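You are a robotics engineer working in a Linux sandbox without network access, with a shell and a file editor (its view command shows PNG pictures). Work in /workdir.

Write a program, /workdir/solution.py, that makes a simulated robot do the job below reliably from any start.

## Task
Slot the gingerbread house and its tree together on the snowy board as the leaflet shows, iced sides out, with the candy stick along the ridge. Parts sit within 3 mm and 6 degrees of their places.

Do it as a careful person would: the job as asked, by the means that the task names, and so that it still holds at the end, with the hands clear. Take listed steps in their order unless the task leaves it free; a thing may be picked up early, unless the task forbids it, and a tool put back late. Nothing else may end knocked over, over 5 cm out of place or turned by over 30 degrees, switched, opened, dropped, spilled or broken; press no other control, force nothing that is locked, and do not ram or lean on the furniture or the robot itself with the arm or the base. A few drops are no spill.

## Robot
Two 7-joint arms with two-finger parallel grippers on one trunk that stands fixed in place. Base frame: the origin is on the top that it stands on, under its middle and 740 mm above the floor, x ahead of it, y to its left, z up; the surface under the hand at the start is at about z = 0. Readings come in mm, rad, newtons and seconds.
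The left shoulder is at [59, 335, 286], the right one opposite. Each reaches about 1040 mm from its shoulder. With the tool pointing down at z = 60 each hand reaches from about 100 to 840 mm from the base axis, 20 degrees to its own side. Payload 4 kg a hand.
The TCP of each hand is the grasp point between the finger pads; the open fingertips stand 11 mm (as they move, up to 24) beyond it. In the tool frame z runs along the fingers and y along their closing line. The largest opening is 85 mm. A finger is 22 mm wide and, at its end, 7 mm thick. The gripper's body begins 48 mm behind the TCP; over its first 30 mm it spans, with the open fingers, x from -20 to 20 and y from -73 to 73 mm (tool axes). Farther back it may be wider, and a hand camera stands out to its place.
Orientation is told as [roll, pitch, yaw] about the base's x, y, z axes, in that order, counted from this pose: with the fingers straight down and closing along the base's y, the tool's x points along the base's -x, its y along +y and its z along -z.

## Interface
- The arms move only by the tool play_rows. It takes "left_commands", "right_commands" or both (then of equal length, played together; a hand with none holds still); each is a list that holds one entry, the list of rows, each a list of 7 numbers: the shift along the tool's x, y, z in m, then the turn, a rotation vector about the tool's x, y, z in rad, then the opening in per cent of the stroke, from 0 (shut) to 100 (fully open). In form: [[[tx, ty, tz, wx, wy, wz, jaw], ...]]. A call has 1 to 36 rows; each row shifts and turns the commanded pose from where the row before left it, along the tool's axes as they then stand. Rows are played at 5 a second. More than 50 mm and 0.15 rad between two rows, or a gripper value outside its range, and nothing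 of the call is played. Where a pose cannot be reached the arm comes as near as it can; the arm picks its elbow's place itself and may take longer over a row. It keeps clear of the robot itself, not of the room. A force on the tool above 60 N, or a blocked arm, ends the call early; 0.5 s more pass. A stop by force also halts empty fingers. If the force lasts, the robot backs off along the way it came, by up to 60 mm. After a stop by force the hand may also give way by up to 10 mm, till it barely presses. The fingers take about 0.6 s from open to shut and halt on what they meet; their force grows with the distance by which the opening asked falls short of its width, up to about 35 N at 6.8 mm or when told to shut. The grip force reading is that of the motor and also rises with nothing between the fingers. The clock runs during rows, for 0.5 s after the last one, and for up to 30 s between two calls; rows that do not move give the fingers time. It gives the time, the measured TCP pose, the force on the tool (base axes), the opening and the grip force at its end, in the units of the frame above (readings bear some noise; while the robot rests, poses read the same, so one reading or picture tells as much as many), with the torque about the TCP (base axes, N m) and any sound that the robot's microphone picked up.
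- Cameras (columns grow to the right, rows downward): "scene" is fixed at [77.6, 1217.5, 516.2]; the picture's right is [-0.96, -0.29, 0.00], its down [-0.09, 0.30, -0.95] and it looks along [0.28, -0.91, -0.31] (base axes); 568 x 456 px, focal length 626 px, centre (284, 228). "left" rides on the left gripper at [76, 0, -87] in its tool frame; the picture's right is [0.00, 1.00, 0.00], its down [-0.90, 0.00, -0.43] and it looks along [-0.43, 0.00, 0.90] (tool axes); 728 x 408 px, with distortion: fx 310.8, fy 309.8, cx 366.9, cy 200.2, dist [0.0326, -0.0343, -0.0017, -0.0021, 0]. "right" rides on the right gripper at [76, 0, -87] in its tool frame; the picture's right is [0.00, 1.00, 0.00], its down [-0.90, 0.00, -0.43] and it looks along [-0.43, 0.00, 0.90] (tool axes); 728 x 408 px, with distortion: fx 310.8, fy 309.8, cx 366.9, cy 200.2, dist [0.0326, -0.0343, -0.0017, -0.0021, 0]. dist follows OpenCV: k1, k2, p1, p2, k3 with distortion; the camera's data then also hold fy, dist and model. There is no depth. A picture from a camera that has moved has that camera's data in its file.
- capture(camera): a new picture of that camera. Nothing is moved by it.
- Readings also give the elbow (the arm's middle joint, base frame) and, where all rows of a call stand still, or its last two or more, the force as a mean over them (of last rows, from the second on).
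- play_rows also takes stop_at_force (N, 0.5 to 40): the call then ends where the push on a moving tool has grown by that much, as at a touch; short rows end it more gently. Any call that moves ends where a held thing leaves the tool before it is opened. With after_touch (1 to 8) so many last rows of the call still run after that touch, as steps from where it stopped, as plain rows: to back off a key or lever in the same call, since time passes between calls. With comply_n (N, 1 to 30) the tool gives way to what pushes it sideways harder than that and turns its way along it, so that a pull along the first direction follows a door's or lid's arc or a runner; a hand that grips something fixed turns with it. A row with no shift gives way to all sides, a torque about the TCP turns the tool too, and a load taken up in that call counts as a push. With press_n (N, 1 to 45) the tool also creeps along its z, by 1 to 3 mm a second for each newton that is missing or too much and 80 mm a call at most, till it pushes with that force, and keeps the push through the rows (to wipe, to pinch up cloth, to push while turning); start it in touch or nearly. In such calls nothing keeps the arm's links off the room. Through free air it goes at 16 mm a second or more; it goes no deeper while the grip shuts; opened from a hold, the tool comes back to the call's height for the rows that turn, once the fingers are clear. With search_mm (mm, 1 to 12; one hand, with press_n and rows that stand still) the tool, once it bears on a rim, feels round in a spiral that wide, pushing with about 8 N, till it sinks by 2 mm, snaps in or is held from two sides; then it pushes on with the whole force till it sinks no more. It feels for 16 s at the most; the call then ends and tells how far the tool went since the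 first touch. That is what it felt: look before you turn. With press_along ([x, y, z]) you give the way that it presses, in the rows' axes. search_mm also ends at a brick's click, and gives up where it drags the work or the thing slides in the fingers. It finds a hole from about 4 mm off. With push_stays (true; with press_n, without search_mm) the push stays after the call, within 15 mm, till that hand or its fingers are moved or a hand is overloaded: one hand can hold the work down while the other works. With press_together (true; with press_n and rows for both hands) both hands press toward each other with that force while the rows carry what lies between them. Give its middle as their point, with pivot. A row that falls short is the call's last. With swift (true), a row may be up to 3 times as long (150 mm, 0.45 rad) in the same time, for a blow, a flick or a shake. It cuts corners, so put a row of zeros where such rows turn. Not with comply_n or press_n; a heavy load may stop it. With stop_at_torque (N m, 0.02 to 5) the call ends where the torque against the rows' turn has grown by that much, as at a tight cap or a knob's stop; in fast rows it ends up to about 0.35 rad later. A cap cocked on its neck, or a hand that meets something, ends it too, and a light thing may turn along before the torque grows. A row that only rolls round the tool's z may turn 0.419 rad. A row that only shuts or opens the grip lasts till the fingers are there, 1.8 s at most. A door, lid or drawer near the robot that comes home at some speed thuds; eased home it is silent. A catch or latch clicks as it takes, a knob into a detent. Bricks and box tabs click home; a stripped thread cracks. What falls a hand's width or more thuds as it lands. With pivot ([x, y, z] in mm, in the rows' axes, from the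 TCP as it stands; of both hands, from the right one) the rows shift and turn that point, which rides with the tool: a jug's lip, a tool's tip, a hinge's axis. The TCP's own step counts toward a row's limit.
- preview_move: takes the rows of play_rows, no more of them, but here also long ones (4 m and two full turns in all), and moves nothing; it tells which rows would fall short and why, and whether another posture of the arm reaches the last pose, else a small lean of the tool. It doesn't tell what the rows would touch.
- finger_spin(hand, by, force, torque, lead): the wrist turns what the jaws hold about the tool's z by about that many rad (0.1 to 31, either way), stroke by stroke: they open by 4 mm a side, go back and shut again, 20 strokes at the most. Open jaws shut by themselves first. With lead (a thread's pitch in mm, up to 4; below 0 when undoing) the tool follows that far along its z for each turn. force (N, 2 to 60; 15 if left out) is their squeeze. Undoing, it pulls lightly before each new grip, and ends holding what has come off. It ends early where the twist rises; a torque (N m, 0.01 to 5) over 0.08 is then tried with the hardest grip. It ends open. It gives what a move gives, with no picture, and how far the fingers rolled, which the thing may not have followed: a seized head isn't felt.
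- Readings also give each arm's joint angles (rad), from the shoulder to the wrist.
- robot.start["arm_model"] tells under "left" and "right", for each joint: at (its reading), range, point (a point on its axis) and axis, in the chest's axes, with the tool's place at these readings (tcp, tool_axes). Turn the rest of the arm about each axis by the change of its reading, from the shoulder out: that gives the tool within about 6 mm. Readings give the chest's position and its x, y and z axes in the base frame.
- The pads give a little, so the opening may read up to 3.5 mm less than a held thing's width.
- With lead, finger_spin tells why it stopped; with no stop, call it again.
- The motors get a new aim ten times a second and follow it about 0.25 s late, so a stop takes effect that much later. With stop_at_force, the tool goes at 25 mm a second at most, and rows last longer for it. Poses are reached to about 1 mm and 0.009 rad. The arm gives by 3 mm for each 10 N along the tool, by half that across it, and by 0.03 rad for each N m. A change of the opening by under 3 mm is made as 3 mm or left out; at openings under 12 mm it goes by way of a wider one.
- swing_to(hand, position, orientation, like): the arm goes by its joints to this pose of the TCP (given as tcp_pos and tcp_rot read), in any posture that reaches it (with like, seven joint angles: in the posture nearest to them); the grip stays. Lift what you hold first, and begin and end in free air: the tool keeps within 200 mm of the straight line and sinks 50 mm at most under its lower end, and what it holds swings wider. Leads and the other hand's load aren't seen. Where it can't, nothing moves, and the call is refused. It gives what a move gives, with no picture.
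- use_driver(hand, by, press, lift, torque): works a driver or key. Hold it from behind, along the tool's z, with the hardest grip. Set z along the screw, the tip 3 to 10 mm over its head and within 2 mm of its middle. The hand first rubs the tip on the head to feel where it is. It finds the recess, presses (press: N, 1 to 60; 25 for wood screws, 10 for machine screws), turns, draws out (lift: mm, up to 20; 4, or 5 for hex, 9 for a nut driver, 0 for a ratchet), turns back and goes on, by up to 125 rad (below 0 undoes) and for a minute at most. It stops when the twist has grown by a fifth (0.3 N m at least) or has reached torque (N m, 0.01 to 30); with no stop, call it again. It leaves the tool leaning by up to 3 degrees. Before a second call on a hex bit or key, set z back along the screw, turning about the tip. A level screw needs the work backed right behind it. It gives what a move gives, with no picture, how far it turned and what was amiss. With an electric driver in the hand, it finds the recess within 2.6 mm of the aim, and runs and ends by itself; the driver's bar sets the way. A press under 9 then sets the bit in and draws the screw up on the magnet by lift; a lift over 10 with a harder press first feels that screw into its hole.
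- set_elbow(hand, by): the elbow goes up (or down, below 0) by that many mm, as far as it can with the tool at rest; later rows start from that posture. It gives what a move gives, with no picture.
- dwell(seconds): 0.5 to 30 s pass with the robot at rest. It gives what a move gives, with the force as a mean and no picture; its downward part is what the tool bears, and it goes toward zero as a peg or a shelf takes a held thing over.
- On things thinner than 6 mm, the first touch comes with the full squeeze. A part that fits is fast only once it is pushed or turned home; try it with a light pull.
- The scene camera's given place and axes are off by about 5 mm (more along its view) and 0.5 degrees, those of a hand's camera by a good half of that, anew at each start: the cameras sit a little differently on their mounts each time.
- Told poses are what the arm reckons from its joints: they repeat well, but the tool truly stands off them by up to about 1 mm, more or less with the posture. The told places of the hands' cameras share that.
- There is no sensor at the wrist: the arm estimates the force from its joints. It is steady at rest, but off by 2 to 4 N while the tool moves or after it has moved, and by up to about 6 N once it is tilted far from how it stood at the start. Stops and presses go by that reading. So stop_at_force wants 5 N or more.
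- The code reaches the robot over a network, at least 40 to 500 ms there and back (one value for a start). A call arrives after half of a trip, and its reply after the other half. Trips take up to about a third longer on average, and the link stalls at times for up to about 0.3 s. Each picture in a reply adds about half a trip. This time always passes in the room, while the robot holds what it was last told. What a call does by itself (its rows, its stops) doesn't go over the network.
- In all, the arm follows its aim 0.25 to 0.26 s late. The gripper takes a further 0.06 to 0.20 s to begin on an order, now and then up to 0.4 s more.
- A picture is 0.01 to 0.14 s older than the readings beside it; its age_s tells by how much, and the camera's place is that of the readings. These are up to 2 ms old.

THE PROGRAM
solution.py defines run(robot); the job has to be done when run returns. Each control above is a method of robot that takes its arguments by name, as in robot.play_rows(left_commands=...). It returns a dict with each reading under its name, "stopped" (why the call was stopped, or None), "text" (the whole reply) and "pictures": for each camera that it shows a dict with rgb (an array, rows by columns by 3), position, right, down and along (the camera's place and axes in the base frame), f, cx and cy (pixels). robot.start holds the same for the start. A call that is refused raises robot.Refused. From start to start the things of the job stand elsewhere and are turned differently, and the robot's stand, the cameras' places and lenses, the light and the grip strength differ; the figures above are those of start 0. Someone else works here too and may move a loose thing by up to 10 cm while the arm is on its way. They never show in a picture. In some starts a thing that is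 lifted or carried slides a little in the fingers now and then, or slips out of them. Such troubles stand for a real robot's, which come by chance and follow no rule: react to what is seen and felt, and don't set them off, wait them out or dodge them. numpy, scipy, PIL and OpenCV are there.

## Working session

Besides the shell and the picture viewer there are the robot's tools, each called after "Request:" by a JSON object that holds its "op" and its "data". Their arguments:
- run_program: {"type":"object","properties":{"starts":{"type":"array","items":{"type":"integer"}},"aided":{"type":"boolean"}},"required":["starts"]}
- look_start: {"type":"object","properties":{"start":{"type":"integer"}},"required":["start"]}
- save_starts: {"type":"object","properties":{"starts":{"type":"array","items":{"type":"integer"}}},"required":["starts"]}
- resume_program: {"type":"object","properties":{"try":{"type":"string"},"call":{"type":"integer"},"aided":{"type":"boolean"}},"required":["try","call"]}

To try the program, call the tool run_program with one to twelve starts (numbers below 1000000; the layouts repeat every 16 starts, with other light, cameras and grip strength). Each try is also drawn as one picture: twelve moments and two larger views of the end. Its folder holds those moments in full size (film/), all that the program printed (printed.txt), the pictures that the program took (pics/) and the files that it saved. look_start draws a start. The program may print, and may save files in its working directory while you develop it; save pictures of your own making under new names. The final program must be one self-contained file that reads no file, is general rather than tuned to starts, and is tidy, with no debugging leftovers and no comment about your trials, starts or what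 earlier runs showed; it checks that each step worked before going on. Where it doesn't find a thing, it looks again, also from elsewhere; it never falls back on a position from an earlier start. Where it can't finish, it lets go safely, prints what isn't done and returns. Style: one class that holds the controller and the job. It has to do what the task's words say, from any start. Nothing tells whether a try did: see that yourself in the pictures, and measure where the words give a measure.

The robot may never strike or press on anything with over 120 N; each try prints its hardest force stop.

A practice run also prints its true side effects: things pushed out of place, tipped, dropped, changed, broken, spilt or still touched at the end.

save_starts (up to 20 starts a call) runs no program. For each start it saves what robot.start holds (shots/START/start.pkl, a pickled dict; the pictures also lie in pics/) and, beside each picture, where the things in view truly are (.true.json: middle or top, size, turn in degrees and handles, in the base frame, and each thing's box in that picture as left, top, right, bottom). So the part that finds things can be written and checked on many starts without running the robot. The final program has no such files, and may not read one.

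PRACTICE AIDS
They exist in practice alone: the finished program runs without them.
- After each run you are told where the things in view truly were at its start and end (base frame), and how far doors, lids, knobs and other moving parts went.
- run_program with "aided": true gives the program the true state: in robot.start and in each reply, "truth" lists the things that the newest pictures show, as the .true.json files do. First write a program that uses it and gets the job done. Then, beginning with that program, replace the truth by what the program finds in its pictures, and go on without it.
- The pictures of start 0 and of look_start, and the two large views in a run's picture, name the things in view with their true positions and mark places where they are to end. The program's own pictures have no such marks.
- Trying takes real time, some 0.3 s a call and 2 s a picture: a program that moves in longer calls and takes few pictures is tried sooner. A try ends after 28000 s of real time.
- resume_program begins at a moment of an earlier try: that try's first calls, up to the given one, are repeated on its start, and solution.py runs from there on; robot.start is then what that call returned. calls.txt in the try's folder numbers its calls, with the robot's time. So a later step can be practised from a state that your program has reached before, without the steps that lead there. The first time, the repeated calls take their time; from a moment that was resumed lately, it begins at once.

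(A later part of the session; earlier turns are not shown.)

```bash
cd /workdir; ls; wc -l src/* dev/*; cat src/a_head.py src/b_shapes.py
```

```text
dev
pics
runs
shots
solution.py
src
start0
   87 src/a_head.py
  142 src/b_shapes.py
  185 src/c_search.py
  209 src/c_vision.py
   67 src/d_arm.py
  267 src/e_class.py
   90 dev/aided.py
   36 dev/base.py
   25 dev/data.py
   26 dev/exp1.py
   17 dev/exp2.py
   41 dev/fake.py
   32 dev/geo.py
   27 dev/kin.py
   26 dev/viz.py
 1277 total
"""Builds the slot-together gingerbread house and its tree on the snowy board.

Lengths are in mm and angles in rad; a pose is a 4 x 4 matrix.  Parts are found by fitting their
outlines to the pictures of the hand cameras, and are slotted in under a guard on the force.
"""
from types import SimpleNamespace as Record

import cv2
import numpy as np
from scipy.spatial.transform import Rotation

HANDS = ("left", "right")
X, Y, Z = np.eye(3)
DOWN = np.diag([-1.0, 1.0, -1.0, 1.0])       # the tool's axes with the fingers straight down
DEG = np.pi / 180


# ---------------------------------------------------------------------------------- poses

def shift(x=0.0, y=0.0, z=0.0):
    pose = np.eye(4)
    pose[:3, 3] = x, y, z
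    return pose


def turn(rotation_vector):
    pose = np.eye(4)
    pose[:3, :3] = cv2.Rodrigues(np.asarray(rotation_vector, float))[0]
    return pose


def inverse(pose):
    return np.linalg.inv(pose)


def apply(pose, points):
    return points @ pose[:3, :3].T + pose[:3, 3]


def rotation_vector(pose):
    return Rotation.from_matrix(pose[..., :3, :3]).as_rotvec()


def offset(six):
    """The pose with this shift (three numbers) and rotation vector (three more)."""
    return shift(*six[:3]) @ turn(six[3:])


def difference(a, b):
    """The six numbers that lead from pose a to pose b, in the axes of a."""
    step = inverse(a) @ b
    return np.r_[step[:3, 3], rotation_vector(step)]


def norm(vectors):
    return np.linalg.norm(vectors, axis=-1)


def unit(vectors):
    return vectors / np.maximum(norm(vectors), 1e-9)[..., None]


def wrap(angle):
    return (angle + np.pi) % (2 * np.pi) - np.pi


def at_height(pose, z):
    return shift(z=z - pose[2, 3]) @ pose


def tool_coordinates(pose):
    """A tool pose as position, lean (a level rotation vector) and heading."""
    axis = np.cross(-Z, pose[:3, 2])
    lean = unit(axis) * np.arctan2(norm(axis), -pose[2, 2])
    upright = turn(-lean) @ pose @ DOWN
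    return np.r_[pose[:3, 3], lean[:2], np.arctan2(upright[1, 0], upright[0, 0])]


def tool_poses(coordinates):
    """The poses of many such coordinates."""
    rows = coordinates.reshape(-1, 6)
    turns = (Rotation.from_rotvec(np.c_[rows[:, 3:5], np.zeros(len(rows))])
             * Rotation.from_rotvec(rows[:, 5:] * Z))
    poses = np.tile(np.eye(4), (len(rows), 1, 1))
    poses[:, :3, :3] = turns.as_matrix() @ DOWN[:3, :3]
    poses[:, :3, 3] = rows[:, :3]
    return poses.reshape(coordinates.shape[:-1] + (4, 4))


# ---------------------------------------------------------------------------------- shapes
# A shape is a list of prisms.  An upright plate has x along it and z up from the middle of its
# foot; its iced face looks along -y.  A roof has z out of its iced face and y along the ridge.

THICK = 7.0
SLOT = 4.3                                   # half a slot's width
PITCH = 40 * DEG                             # of the roof
PEAK = 108.9                                 # of a gable, over its foot
PEG = 47.0                                   # from the peak to a peg's middle, along the slope
SNOW = 14.0                                  # the top of the snowy board
TRAY = 8.0                                   # the top of the boards that the parts come on
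UPRIGHT = turn(X * np.pi / 2)
ALONG_X = turn(Y * np.pi / 2)


def prism(outline, thickness, frame, colour=None, role="body", spacing=3.0):
    """An outline (counter-clockwise) drawn out to both sides of the x-y plane of a frame.

    Its role is "body", or "mark" for icing and holes, which show on a body of the given colour.
    Points along its edges are kept with the normals of the two faces that meet there.
    """
    corners = np.array(outline, float)
    sides = np.roll(corners, -1, 0) - corners
    along = np.c_[unit(sides), np.zeros(len(sides))]
    out = np.cross(along, Z)
    edges = []
    for i, length in enumerate(norm(sides)):
        start, count = np.r_[corners[i], 0], max(1, round(length / spacing))
        for cap in (1, -1) if thickness else (1,):
            for part in (np.arange(count) + 0.5) / count:
                point = start + along[i] * length * part + Z * cap * thickness / 2
                edges.append((point, along[i], Z * cap, out[i]))
        if thickness and np.cross(along[i - 1], along[i])[2] > 0.01:
            count = max(2, round(thickness / spacing))
            for part in (np.arange(count) + 0.5) / count - 0.5:
                edges.append((start + Z * thickness * part, Z, out[i - 1], out[i]))
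    edges = np.array(edges) @ frame[:3, :3].T
    edges[:, 0] += frame[:3, 3]
    hull = apply(frame, np.vstack([np.c_[corners, np.full(len(corners), cap * thickness / 2)]
                                   for cap in (1, -1)]))
    return Record(corners=corners, sides=sides, half=thickness / 2, frame=frame, colour=colour,
                  role=role, edges=edges, hull=hull)


def box(x, y):
    return [(x, -y), (x, y), (-x, y), (-x, -y)]


def disc(radius, corners=12):
    angles = np.arange(corners) * 2 * np.pi / corners
    return radius * np.c_[np.cos(angles), np.sin(angles)]


def rounded_box(x, y, radius):
    return [(sx * (x - radius) + radius * np.cos(a), sy * (y - radius) + radius * np.sin(a))
            for k, (sx, sy) in enumerate([(1, 1), (-1, 1), (-1, -1), (1, -1)])
            for a in (k + np.linspace(0, 1, 7)) * np.pi / 2]


def mirrored(right_half):
    return right_half + [(-x, z) for x, z in right_half[::-1] if x]


def slot(x, mouth, end):
    """A slot with a bevelled mouth, as an outline passes it from left to right."""
    neck = mouth + np.sign(end - mouth) * 5
    return [(x - SLOT - 2.5, mouth), (x - SLOT, neck), (x - SLOT, end),
            (x + SLOT, end), (x + SLOT, neck), (x + SLOT + 2.5, mouth)]


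def on_slope(down, out):
    """The point of a gable so far down its slope and so far out from it."""
    return (down * np.cos(PITCH) + out * np.sin(PITCH),
            PEAK - down * np.sin(PITCH) + out * np.cos(PITCH))


def make_shapes():
    peg = [on_slope(PEG + down, out)
           for down, out in [(8, 0), (8, 7), (5, 12.2), (-5, 12.2), (-8, 7), (-8, 0)]]
    boughs = [(30, 0), (30, 9), (19.4, 26), (24.6, 26), (13.6, 47), (17.5, 47)]
    plates = {
        "wall": ("brown", [(58, 0), (58, 60)] + slot(40, 60, 30)[::-1]),
        "gable": ("brown", slot(45, 0, 30.5) + [(63, 0), (63, 56)] + peg + [(0, PEAK)]),
        "short tree": ("green", boughs + [(10.2, 64)] + slot(0, 64, 32)[:2:-1]),
        "tall tree": ("green", slot(0, 0, 32.5)[3:] + boughs + [(0.8, 86)]),
    }
    shapes = {kind: [prism(mirrored(half), THICK, UPRIGHT, colour, spacing=2.5)]
              for kind, (colour, half) in plates.items()}
    shapes["roof"] = [prism(box(46, 62), THICK, shift(z=THICK / 2), "brown"),
                      prism(disc(11, 24), 13, shift(z=13.5))]
    shapes["roof"] += [prism(disc(3.5, 8), 0, shift(x, y, THICK + 0.7), "brown", "mark")
                       for x in (-28, 28) for y in (-48, -24, 0, 24, 48)]
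    shapes["candy"] = [prism(disc(5, 16), 110, ALONG_X, "red")]
    shapes["board"] = [prism(box(130, 90), 12, shift(z=6), "red", spacing=6),
                       prism(rounded_box(122.4, 82.2, 20), 0, shift(z=SNOW), "red", "mark", 6)]
    return shapes


def make_places():
    """Where the leaflet puts the parts, in the frame of the snowy board and in its order."""
    house, tree = shift(-36, 0, SNOW), shift(88, -40, SNOW)
    both = [house, house @ turn(Z * np.pi)]
    x, z = on_slope(PEG, 0)
    return {
        "wall": [side @ shift(45) @ turn(Z * np.pi / 2) for side in both],
        "gable": [side @ shift(y=-40) for side in both],
        "roof": [side @ shift(x, 0, z) @ turn(Y * PITCH) for side in both],
        "candy": [house @ shift(z=PEAK + 5) @ turn(Z * np.pi / 2)],
        "short tree": [tree @ turn(Z * np.pi / 2)],
        "tall tree": [tree],
    }


SHAPES = make_shapes()
PLACES = make_places()
PLATES = ("wall", "gable", "short tree", "tall tree")
HULLS = {kind: np.vstack([p.hull for p in shape]) for kind, shape in SHAPES.items()}
EITHER_WAY = {kind: [np.eye(4)] + [turn(Z * np.pi)] * (kind not in ("wall", "gable", "board"))
              for kind in SHAPES}


def outline_distance(solid, flat):
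    """How far points of a prism's own plane lie outside its outline; below 0 inside."""
    rel = flat[:, None] - solid.corners
    part = np.clip((rel * solid.sides).sum(-1) / (solid.sides ** 2).sum(-1), 0, 1)
    distance = norm(rel - part[..., None] * solid.sides).min(1)
    height = rel[..., 1] / np.where(solid.sides[:, 1] == 0, 1e-9, solid.sides[:, 1])
    crossings = (height >= 0) & (height < 1) & (rel[..., 0] < height * solid.sides[:, 0])
    return np.where(crossings.sum(1) % 2, -distance, distance)


def distance_to(shape, pose, points):
    """How far points lie from the bodies of a shape; below 0 inside."""
    nearest = np.full(len(points), np.inf)
    for solid in shape:
        if solid.role == "body":
            local = apply(inverse(pose @ solid.frame), points)
            apart = np.c_[outline_distance(solid, local[:, :2]), abs(local[:, 2]) - solid.half]
            nearest = np.minimum(nearest, norm(np.maximum(apart, 0)) + np.minimum(apart.max(1), 0))
    return nearest
```

```bash
cd /workdir; cat src/c_vision.py src/c_search.py
```

```text
# ---------------------------------------------------------------------------------- pictures

def ramp(values, low, high):
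    return np.clip((values - low) / (high - low), 0, 1)


def camera_pose(picture):
    told = shift(*picture["position"])
    told[:3, :3] = np.transpose([picture["right"], picture["down"], picture["along"]])
    return shift(*picture["position"]) @ turn(rotation_vector(told))


def make_view(picture, hand, tool, mount, opening):
    """A hand's picture with its camera's pose, maps of the colours sought, and the hand in it."""
    rgb = picture["rgb"].astype(np.float32)
    logs = np.log(cv2.GaussianBlur(rgb, (0, 0), 0.7) + 8)
    warm, yellow = logs[..., 0] - logs[..., 1], logs[..., 1] - logs[..., 2]
    light = logs[::4, ::4, 1] >= np.percentile(logs[::4, ::4, 1], 60)
    warm -= np.median(warm[::4, ::4][light])
    yellow -= np.median(yellow[::4, ::4][light])
    colours = {"brown": ramp(warm, 0.25, 0.42) * ramp(yellow - 0.2 * warm, 0.03, 0.15),
               "red": ramp(warm, 0.12, 0.4) * ramp(yellow - 0.2 * warm, 0.08, 0.0),
               "green": ramp(-warm, 0.12, 0.35) * ramp(yellow, 0.05, 0.25),
               "blue": ramp(-warm - yellow, 0.05, 0.25)}
    balls = hand_balls(opening)
    return Record(image=cv2.GaussianBlur((rgb / 255) ** 1.5, (0, 0), 0.7), colours=colours, hand=hand,
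                  tool=tool, pose=tool @ mount, balls=np.c_[apply(tool, balls[:, :3]), balls[:, 3]],
                  focal=np.array([picture["f"], picture["fy"]]), dist=np.array(picture["dist"]),
                  centre=np.array([picture["cx"], picture["cy"]]), size=np.array(rgb.shape[1::-1]))


def project(view, points):
    """The pixels of points, and which of them lie within the picture."""
    local = (points - view.pose[:3, 3]) @ view.pose[:3, :3]
    depth = np.maximum(local[..., 2], 1)
    x, y = local[..., 0] / depth, local[..., 1] / depth
    square = x * x + y * y
    k1, k2, p1, p2, k3 = view.dist
    r2 = np.minimum(square, 2.2)
    gain = 1 + r2 * (k1 + r2 * (k2 + r2 * k3)) + 2 * (p1 * y + p2 * x)
    pixels = np.stack([x * gain + p2 * r2, y * gain + p1 * r2], -1) * view.focal + view.centre
    within = (local[..., 2] > 20) & (square < 2.2) & ((pixels > 3) & (pixels < view.size - 4)).all(-1)
    return np.clip(pixels, -3000, 3000), within


def lens(view):
    return np.array([[view.focal[0], 0, view.centre[0]], [0, view.focal[1], view.centre[1]], [0, 0, 1]])


def rays(view, pixels):
    flat = cv2.undistortPoints(pixels.astype(float)[:, None], lens(view), view.dist)[:, 0]
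    return np.c_[flat, np.ones(len(flat))] @ view.pose[:3, :3].T


def sample(image, pixels):
    """The values of an image at pixels given in rows and columns."""
    return cv2.remap(image, pixels.astype(np.float32), None, cv2.INTER_LINEAR, borderMode=cv2.BORDER_REPLICATE)


def cross2(a, b):
    return a[..., 0] * b[..., 1] - a[..., 1] * b[..., 0]


def hidden(view, points, things):
    """Which points the hand or one of the things hides from the camera."""
    eye = view.pose[:3, 3]
    length, way = norm(points - eye), unit(points - eye)

    def behind(centres, radii):
        along = way @ (centres - eye).T
        return (norm(centres - eye) ** 2 - along ** 2 < radii ** 2) & (along > 0) & (along - radii < length[:, None])

    result = behind(view.balls[:, :3], view.balls[:, 3]).any(1)
    for thing in things:
        for solid in SHAPES[thing.kind]:
            if solid.role != "body":
                continue
            middle = solid.hull.mean(0)
            near = ~result & behind(apply(thing.pose, middle[None]), norm(solid.hull - middle).max(keepdims=True))[:, 0]
            if not near.any():
                continue
            local = inverse(thing.pose @ solid.frame)
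            start = apply(local, points[near])
            span = apply(local, eye) - start
            faces = (np.array([-solid.half, solid.half]) - start[:, 2:]) / (span[:, 2:] + 1e-9)
            enter, leave = np.maximum(faces.min(1), 0), np.minimum(faces.max(1), 1)
            rel = solid.corners - start[:, None, :2]
            across = cross2(span[:, None], solid.sides) + 1e-9
            along_ray, along_side = cross2(rel, solid.sides) / across, cross2(rel, span[:, None]) / across
            cuts = (along_side >= 0) & (along_side < 1) & (along_ray > enter[:, None])
            result[near] = (enter < leave) & ((cuts.sum(1) % 2 == 1) | (cuts & (along_ray < leave[:, None])).any(1))
    return result


def visible_edges(view, thing, others):
    """A thing's edge points that show in a view: point, tangent, way out, and what kind of edge.

    The kind is 1 for an outline, with the thing's colour inside; -1 for a mark, with that colour
    outside; 0 for an edge between two faces that both show, or of a piece without one colour.
    """
    eye = apply(inverse(thing.pose), view.pose[:3, 3])
    found = []
    for solid in SHAPES[thing.kind]:
        edges = solid.edges
        sight = unit(eye - edges[:, 0])
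        facing = (edges[:, 2:] * sight[:, None]).sum(-1)
        if solid.role == "mark":
            out, kind, shows = edges[:, 3], -np.ones(len(edges)), facing[:, 0] > 0.25
        else:
            out, crease = edges[:, 2] + edges[:, 3], facing.min(1) > 0
            sharp = (edges[:, 2] * edges[:, 3]).sum(1) < 0.8
            kind = 1.0 * (~crease & (solid.colour is not None))
            shows = np.where(crease, sharp & (facing.min(1) > 0.12), facing.max(1) > 0)
        shows &= abs((edges[:, 1] * sight).sum(1)) < 0.95
        found.append(np.c_[edges[:, 0], edges[:, 1], unit(out), kind][shows])
    found = np.vstack(found)
    found = found[project(view, apply(thing.pose, found[:, :3]))[1]]
    return found[~hidden(view, apply(thing.pose, found[:, :3] + 0.5 * found[:, 6:9]), [thing] + others)]


def edge_profiles(view, thing, edges, reach):
    """Looks across each edge, so many pixels to either side, for where the picture has it.

    Gives the places and strengths of the best candidates, the edges' points, and by how many
    pixels an edge moves when its point does.
    """
    points = apply(thing.pose, edges[:, :3])
    pixels = project(view, points)[0]
    slopes = project(view, points[:, None] + 0.1 * np.eye(3))[0] * 10 - pixels[:, None] * 10
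    tangent, out = (np.einsum("ni,nij->nj", edges[:, k:k + 3] @ thing.pose[:3, :3].T, slopes) for k in (3, 6))
    normal = unit(tangent[:, ::-1] * [1, -1])
    normal *= np.where((normal * out).sum(1) < 0, -1, 1)[:, None]
    steps = np.arange(-reach - 7, reach + 8)
    line = pixels[:, None] + normal[:, None] * steps[:, None]
    profile = sample(view.image, line)
    colour = sample(view.colours[SHAPES[thing.kind][0].colour], line)
    change = norm(profile[:, 7:-5] - profile[:, 5:-7])
    before, here, after = change[:, :-2], change[:, 1:-1], change[:, 2:]
    peak = (here >= before) & (here > after)
    place = steps[7:-7] + np.clip((before - after) / (2 * (before + after - 2 * here) - 1e-6), -0.5, 0.5)
    count = 2 * reach + 1
    inner, outer = (np.mean([colour[:, 7 + side * k:7 + side * k + count] for k in (2, 2, 3, 5, 7)], 0)
                    for side in (-1, 1))
    kind = edges[:, 9:]
    own, other = np.where(kind < 0, outer, inner), np.where(kind < 0, inner, outer)
    likely = np.where(kind == 0, 0.3 * ramp(own + other, -0.5, 1), np.maximum(own * (1 - 0.8 * other), 0.2 if thing.kind == "candy" else 0.04))
    strength = peak * likely * ramp(here / (norm(profile[:, 7:-7]) ** 0.7 + 0.02), 0.03, 0.3)
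    best = np.argsort(-strength, 1)[:, :4]
    pull = np.einsum("nij,nj->ni", slopes, normal)
    return np.take_along_axis(place, best, 1), np.take_along_axis(strength, best, 1), points, pull


def leverage(frame, points, pull):
    """How edges at these points move in the picture as they are shifted and turned in a frame."""
    local = pull @ frame[:3, :3]
    return np.c_[local, np.cross(apply(inverse(frame), points), local)]


def fit(views, things, spread, others=(), reaches=(12, 5, 3), about=None, mounts=None):
    """Moves things, by about the spread at most, till their edges lie on those in the views.

    The spread holds in each thing's own frame, or in the frame it moves about.  If the mounts of
    the cameras are given, they are fitted too.  Each thing is left with the count of its outline
    points that show, and with its support: the share of them that the pictures have.
    """
    frames = [thing.pose if about is None else about for thing in things]
    steady = np.tile([3, 3, 4, 0.006, 0.006, 0.006], len(HANDS))
    stiffness = np.r_[np.tile(spread, len(things)), steady] ** -2.0
    scene = list(things) + [other for other in others if all(other is not thing for thing in things)]
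    gone = np.zeros(len(stiffness))
    for thing in things:
        thing.shown, thing.support = 0, 0.0
    for reach in reaches:
        blocks = []
        for index, thing in enumerate(things):
            for view in views:
                edges = visible_edges(view, thing, [other for other in scene if other is not thing])
                if len(edges):
                    place, strength, points, pull = edge_profiles(view, thing, edges, reach)
                    slope = np.zeros((len(edges), len(things) + len(HANDS), 6))
                    slope[:, index] = leverage(frames[index], points, pull)
                    if mounts:
                        slope[:, len(things) + HANDS.index(view.hand)] = -leverage(view.pose, points, pull)
                    blocks.append((place, strength, slope.reshape(len(edges), -1), np.where(edges[:, 9], index, -1)))
        if not blocks:
            return
        place, strength, slope, owner = map(np.concatenate, zip(*blocks))
        step = np.zeros(len(stiffness))
        for width in np.geomspace(reach / 2, max(0.7, reach / 8), 8):
            miss = place - (slope @ step)[:, None]
            belief = strength * np.exp(-0.5 * (miss / width) ** 2)
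            weight = strength * belief / (belief.sum(1, keepdims=True) + 0.1) / (1 + width)
            normal = slope.T @ (slope * weight.sum(1)[:, None]) + np.diag(stiffness)
            step += np.linalg.solve(normal, slope.T @ (weight * miss).sum(1) - stiffness * (gone + step))
        gone += step
        found = (ramp(strength, 0.05, 0.15) * (abs(place - (slope @ step)[:, None]) < 1.3)).max(1)
        moves = [offset(six) for six in step.reshape(-1, 6)]
        for index, thing in enumerate(things):
            thing.pose = frames[index] @ moves[index] @ inverse(frames[index]) @ thing.pose
            frames[index] = frames[index] @ moves[index]
            thing.shown = (owner == index).sum()
            thing.support = found[owner == index].sum() / max(thing.shown, 1)
        if mounts:
            for hand, move in zip(HANDS, moves[len(things):]):
                mounts[hand] = mounts[hand] @ move
            for view in views:
                view.pose = view.tool @ mounts[view.hand]


# ---------------------------------------------------------------------------------- finding things

def make_probes(kind, count=36):
    """Points on a thing that show its colour, and as many just beside it."""
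    solid = SHAPES[kind][0]
    if kind == "candy":
        along = np.linspace(-52, 52, count)
        beside = np.c_[along, np.resize([11, -11], count), 0 * along]
        beside[::4] = np.outer(np.resize([63, -63, 68, -68], len(beside[::4])), X)
        return np.vstack([np.outer(along, X), beside])
    random = np.random.default_rng(0)
    flat = random.uniform(solid.corners.min(0) - 20, solid.corners.max(0) + 20, (6000, 2))
    depth = -outline_distance(solid, flat)
    on, beside = (depth > 2.5) & (depth < 16), (depth < -4) & (depth > -9)
    if kind == "board":
        on, beside = abs(depth - 4) < 2, abs(abs(depth - 2) - 18) < 2
    flat = np.vstack([flat[on][:count], flat[beside][:count]])
    return apply(solid.frame, np.c_[flat, np.full(len(flat), solid.half * (kind == "board"))])


PROBES = {kind: make_probes(kind) for kind in SHAPES}
MIDDLE = {kind: (hull.min(0) + hull.max(0)) / 2 for kind, hull in HULLS.items()}


def chart(view, kind, known):
    """A view without distortion: its projection, and a map of where the colour of a kind shows.

    The map has a second layer that tells where neither the hand nor a known thing is.
    """
    colour = view.colours[SHAPES[kind][0].colour]
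    if kind in ("wall", "gable", "roof"):
        colour = np.maximum(colour, cv2.erode(view.colours["red"], np.ones((5, 5))))
    size = 9 if kind == "candy" else 5
    colour = cv2.morphologyEx(colour, cv2.MORPH_CLOSE, cv2.getStructuringElement(cv2.MORPH_ELLIPSE, (size, size)))
    free = np.ones(colour.shape, np.uint8)
    for thing in sorted(known, key=lambda thing: thing.kind != "board"):
        for solid in SHAPES[thing.kind]:
            pixels, within = project(view, apply(thing.pose, solid.hull))
            if within.any() and (solid.role == "body" or thing.kind == "board"):
                cv2.fillConvexPoly(free, cv2.convexHull(pixels.round().astype(np.int32)), int(solid.role == "mark"))
    for ball, pixel in zip(view.balls, project(view, view.balls[:, :3])[0]):
        depth = (ball[:3] - view.pose[:3, 3]) @ view.pose[:3, 2]
        if depth > 2.5 * ball[3]:
            cv2.circle(free, pixel.astype(int).tolist(), int(1.2 * ball[3] * view.focal[0] / depth), 0, -1)
    layers = cv2.GaussianBlur(np.dstack([colour * free, free]).astype(np.float32), (0, 0), 1.2)
    matrix = lens(view)
    return Record(projection=(matrix @ inverse(view.pose)[:3]).astype(np.float32),
                  layers=cv2.undistort(layers, matrix, view.dist), view=view, seeds=np.argwhere(colour * free > 0.7))


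def contrast(charts, kind, poses):
    """How much better than nothing a thing at each of these poses explains the charts."""
    probes = np.c_[PROBES[kind], np.ones(len(PROBES[kind]))].astype(np.float32).T
    half, poses = probes.shape[1] // 2, poses.astype(np.float32)
    total = np.zeros(len(poses))
    for own in charts:
        image = ((own.projection @ poses).reshape(-1, 4) @ probes).reshape(len(poses), 3, -1)
        depth = np.where(image[:, 2] > 20, image[:, 2], np.float32(1e-3))
        values = cv2.remap(own.layers, image[:, 0] / depth, image[:, 1] / depth, cv2.INTER_NEAREST)
        on, beside = values[:, :half].mean(1), values[:, half:].mean(1)
        total += on[:, 0] - 0.35 * on[:, 1] - beside[:, 0]
    return total


def settle(kind, turns, ground):
    """The height of a thing's middle when it rests, so turned, on that ground."""
    return ground - (turns[:, 2] @ (HULLS[kind] - MIDDLE[kind]).T).min(1)


def guesses(kind, views, known, fallen=False, count=4):
    """The likeliest poses of a thing: as it comes, or fallen and lying in any way."""
    random = np.random.default_rng(len(views))
    charts = [chart(view, kind, known) for view in views]
    seeded = [own for own in charts if len(own.seeds) > 15]
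    if not seeded:
        return []
    each = (12000 if fallen else 6000) // len(seeded)
    eyes = np.repeat([own.view.pose[:3, 3] for own in seeded], each, 0)
    sights = np.vstack([rays(own.view, own.seeds[random.integers(len(own.seeds), size=each), ::-1]) for own in seeded])
    total = len(eyes)
    tilts = np.zeros((total, 3))
    if fallen and kind != "board":
        flat = np.pi / 2 * (np.array([1, -1]) + (kind not in PLATES))
        tilts[:, 0] = random.choice(flat, total)
        tilts[::2, :2] = random.uniform(-np.pi, np.pi, (total, 2))[::2] * [1, 0.5]
    turns = Rotation.from_euler("yxz", np.c_[tilts[:, [1, 0]], random.uniform(-np.pi, np.pi, total)]).as_matrix()
    ground = 0 if kind == "board" else random.uniform(0, SNOW, total) if fallen else TRAY + 12 * (kind == "candy")
    height = settle(kind, turns, ground)
    arm = np.einsum("nij,nj->ni", turns, PROBES[kind][random.integers(len(PROBES[kind]) // 2, size=total)] - MIDDLE[kind])
    middles = eyes + sights * ((height + arm[:, 2] - eyes[:, 2]) / np.minimum(sights[:, 2], -0.05))[:, None] - arm
    freedom = np.array([1, 1, 0.7, 1, 1, 1] if fallen else [1, 1, 0, 0, 0, 1]) * [1, 1, 1, 0.018, 0.018, 0.018]

    def as_poses():
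        poses = np.tile(np.eye(4), (len(turns), 1, 1))
        poses[:, :3, :3], poses[:, :3, 3] = turns, middles - turns @ MIDDLE[kind]
        return poses

    def scores():
        sunk = np.maximum(settle(kind, turns, -2) - middles[:, 2], 0)
        far = norm(np.maximum(abs(middles - WORKSPACE[0]) - WORKSPACE[1], 0))
        return contrast(charts, kind, as_poses()) - 0.05 * (sunk + far)

    score, brood = scores(), 20
    for keep, stride in [(160, 8), (120, 6), (80, 5), (60, 4), (40, 3), (30, 2), (20, 2), (15, 1.5), (10, 1), (count, 0)]:
        order = np.argsort(-score)
        cells = np.c_[middles[order] // 14, abs(turns[order, :2, 0]) // 0.35, turns[order, 2, 1:] // 0.5]
        chosen = order[np.sort(np.unique(cells, axis=0, return_index=True)[1])[:keep * (1 + fallen)]]
        turns, middles = np.repeat(turns[chosen], brood, 0), np.repeat(middles[chosen], brood, 0)
        steps = random.normal(size=(len(turns), 6)) * freedom * stride
        steps[::brood] = 0
        turns, middles = Rotation.from_rotvec(steps[:, 3:]).as_matrix() @ turns, middles + steps[:, :3]
        score = scores().reshape(-1, brood)
        best = score.argmax(1) + brood * np.arange(len(score))
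        turns, middles, score = turns[best], middles[best], score.max(1)
    return [(pose, value) for pose, value in zip(as_poses(), score) if value > 0.15]


WORKSPACE = np.array([(480, 0, 70), (470, 620, 70)])     # its middle, and half of its size


def shade(views, thing, others, points, colour):
    """The mean of a colour at points of a thing, wherever they show, and how many did."""
    values = []
    for view in views:
        places = apply(thing.pose, points)
        pixels, within = project(view, places)
        shows = within & ~hidden(view, places, [thing] + others)
        values += sample(view.colours[colour], pixels[None])[0][shows].tolist()
    return sum(values) / max(len(values), 1), len(values)


def centre_candy(views, candy):
    """Shifts the candy stick along itself to the middle of its red stripes."""
    along = np.arange(-75, 75.1, 0.5)
    red, seen = np.zeros((2, len(along)))
    for view in views:
        eye = apply(inverse(candy.pose), view.pose[:3, 3])
        angles = np.arctan2(eye[2], eye[1]) + np.linspace(-1.1, 1.1, 9)
        ring = 5 * np.c_[0 * angles, np.cos(angles), np.sin(angles)]
        points = apply(candy.pose, along[:, None, None] * X + ring)
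        pixels, within = project(view, points)
        weight = (within[:, 4] & ~hidden(view, points[:, 4], [])) / norm(eye) ** 2
        red += weight * (sample(view.colours["red"], pixels).max(1) - 0.45)
        seen += weight
    window = np.r_[-np.ones(12), np.ones(215), -np.ones(12)]
    match = np.correlate(red / np.maximum(seen, 1e-12), window, "valid")
    best = np.flatnonzero(match > match.max() - 0.4).mean()
    candy.pose = candy.pose @ shift((best - (len(match) - 1) / 2) / 2)


RAILS = np.array([(x + side, y, SNOW + 8) for x in (-81, 9) for side in (-8, 8) for y in range(-24, 25, 6)])
PANES = {"wall": [(x + dx, z) for x in (-17, 17) for dx in (-4, 4) for z in (26, 38)],
         "gable": [(x, z) for x in (-4, 4) for z in (22, 32, 66, 74)]}
AS_IT_CAME = [8, 8, 0.5, 0.01, 0.003, 0.08]
ANY_WAY = [8, 8, 8, 0.1, 0.1, 0.1]


def right_way_round(views, thing, others):
    """Turns the board round if its rails say so, or a plate if its icing does; False if unclear."""
    ways = [Record(kind=thing.kind, pose=thing.pose @ turn(Z * angle)) for angle in (0, np.pi)]
    if thing.kind == "board":
        votes = [shade(views, way, others, RAILS, "blue")[0] * 5 for way in ways]
    elif thing.kind in PANES:
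        panes = np.array([(x, -THICK / 2 - 0.6, z) for x, z in PANES[thing.kind]])
        facing = [[view for view in views if unit(apply(inverse(way.pose), view.pose[:3, 3]))[1] < -0.25] for way in ways]
        votes = [(0.55 - brown) * min(count / 4, 2) for brown, count in
                 (shade(own, way, others, panes, "brown") for own, way in zip(facing, ways))]
    else:
        return True
    thing.pose = ways[np.argmax(votes)].pose
    thing.votes = votes
    return abs(votes[0] - votes[1]) > 0.3


def find(kind, views, known, fallen=False):
    """A thing of this kind that the views show beside the known things, or None."""
    found = []
    for pose, score in guesses(kind, views, known, fallen):
        if all(norm(difference(pose, other.first) * [1, 1, 1, 60, 60, 60]) > 8 for other in found):
            thing = Record(kind=kind, pose=pose, first=pose, place=None, score=score)
            fit(views, [thing], ANY_WAY if fallen else AS_IT_CAME, known, (8, 4))
            found.append(thing)
    return sorted(found, key=lambda thing: -thing.support)
```

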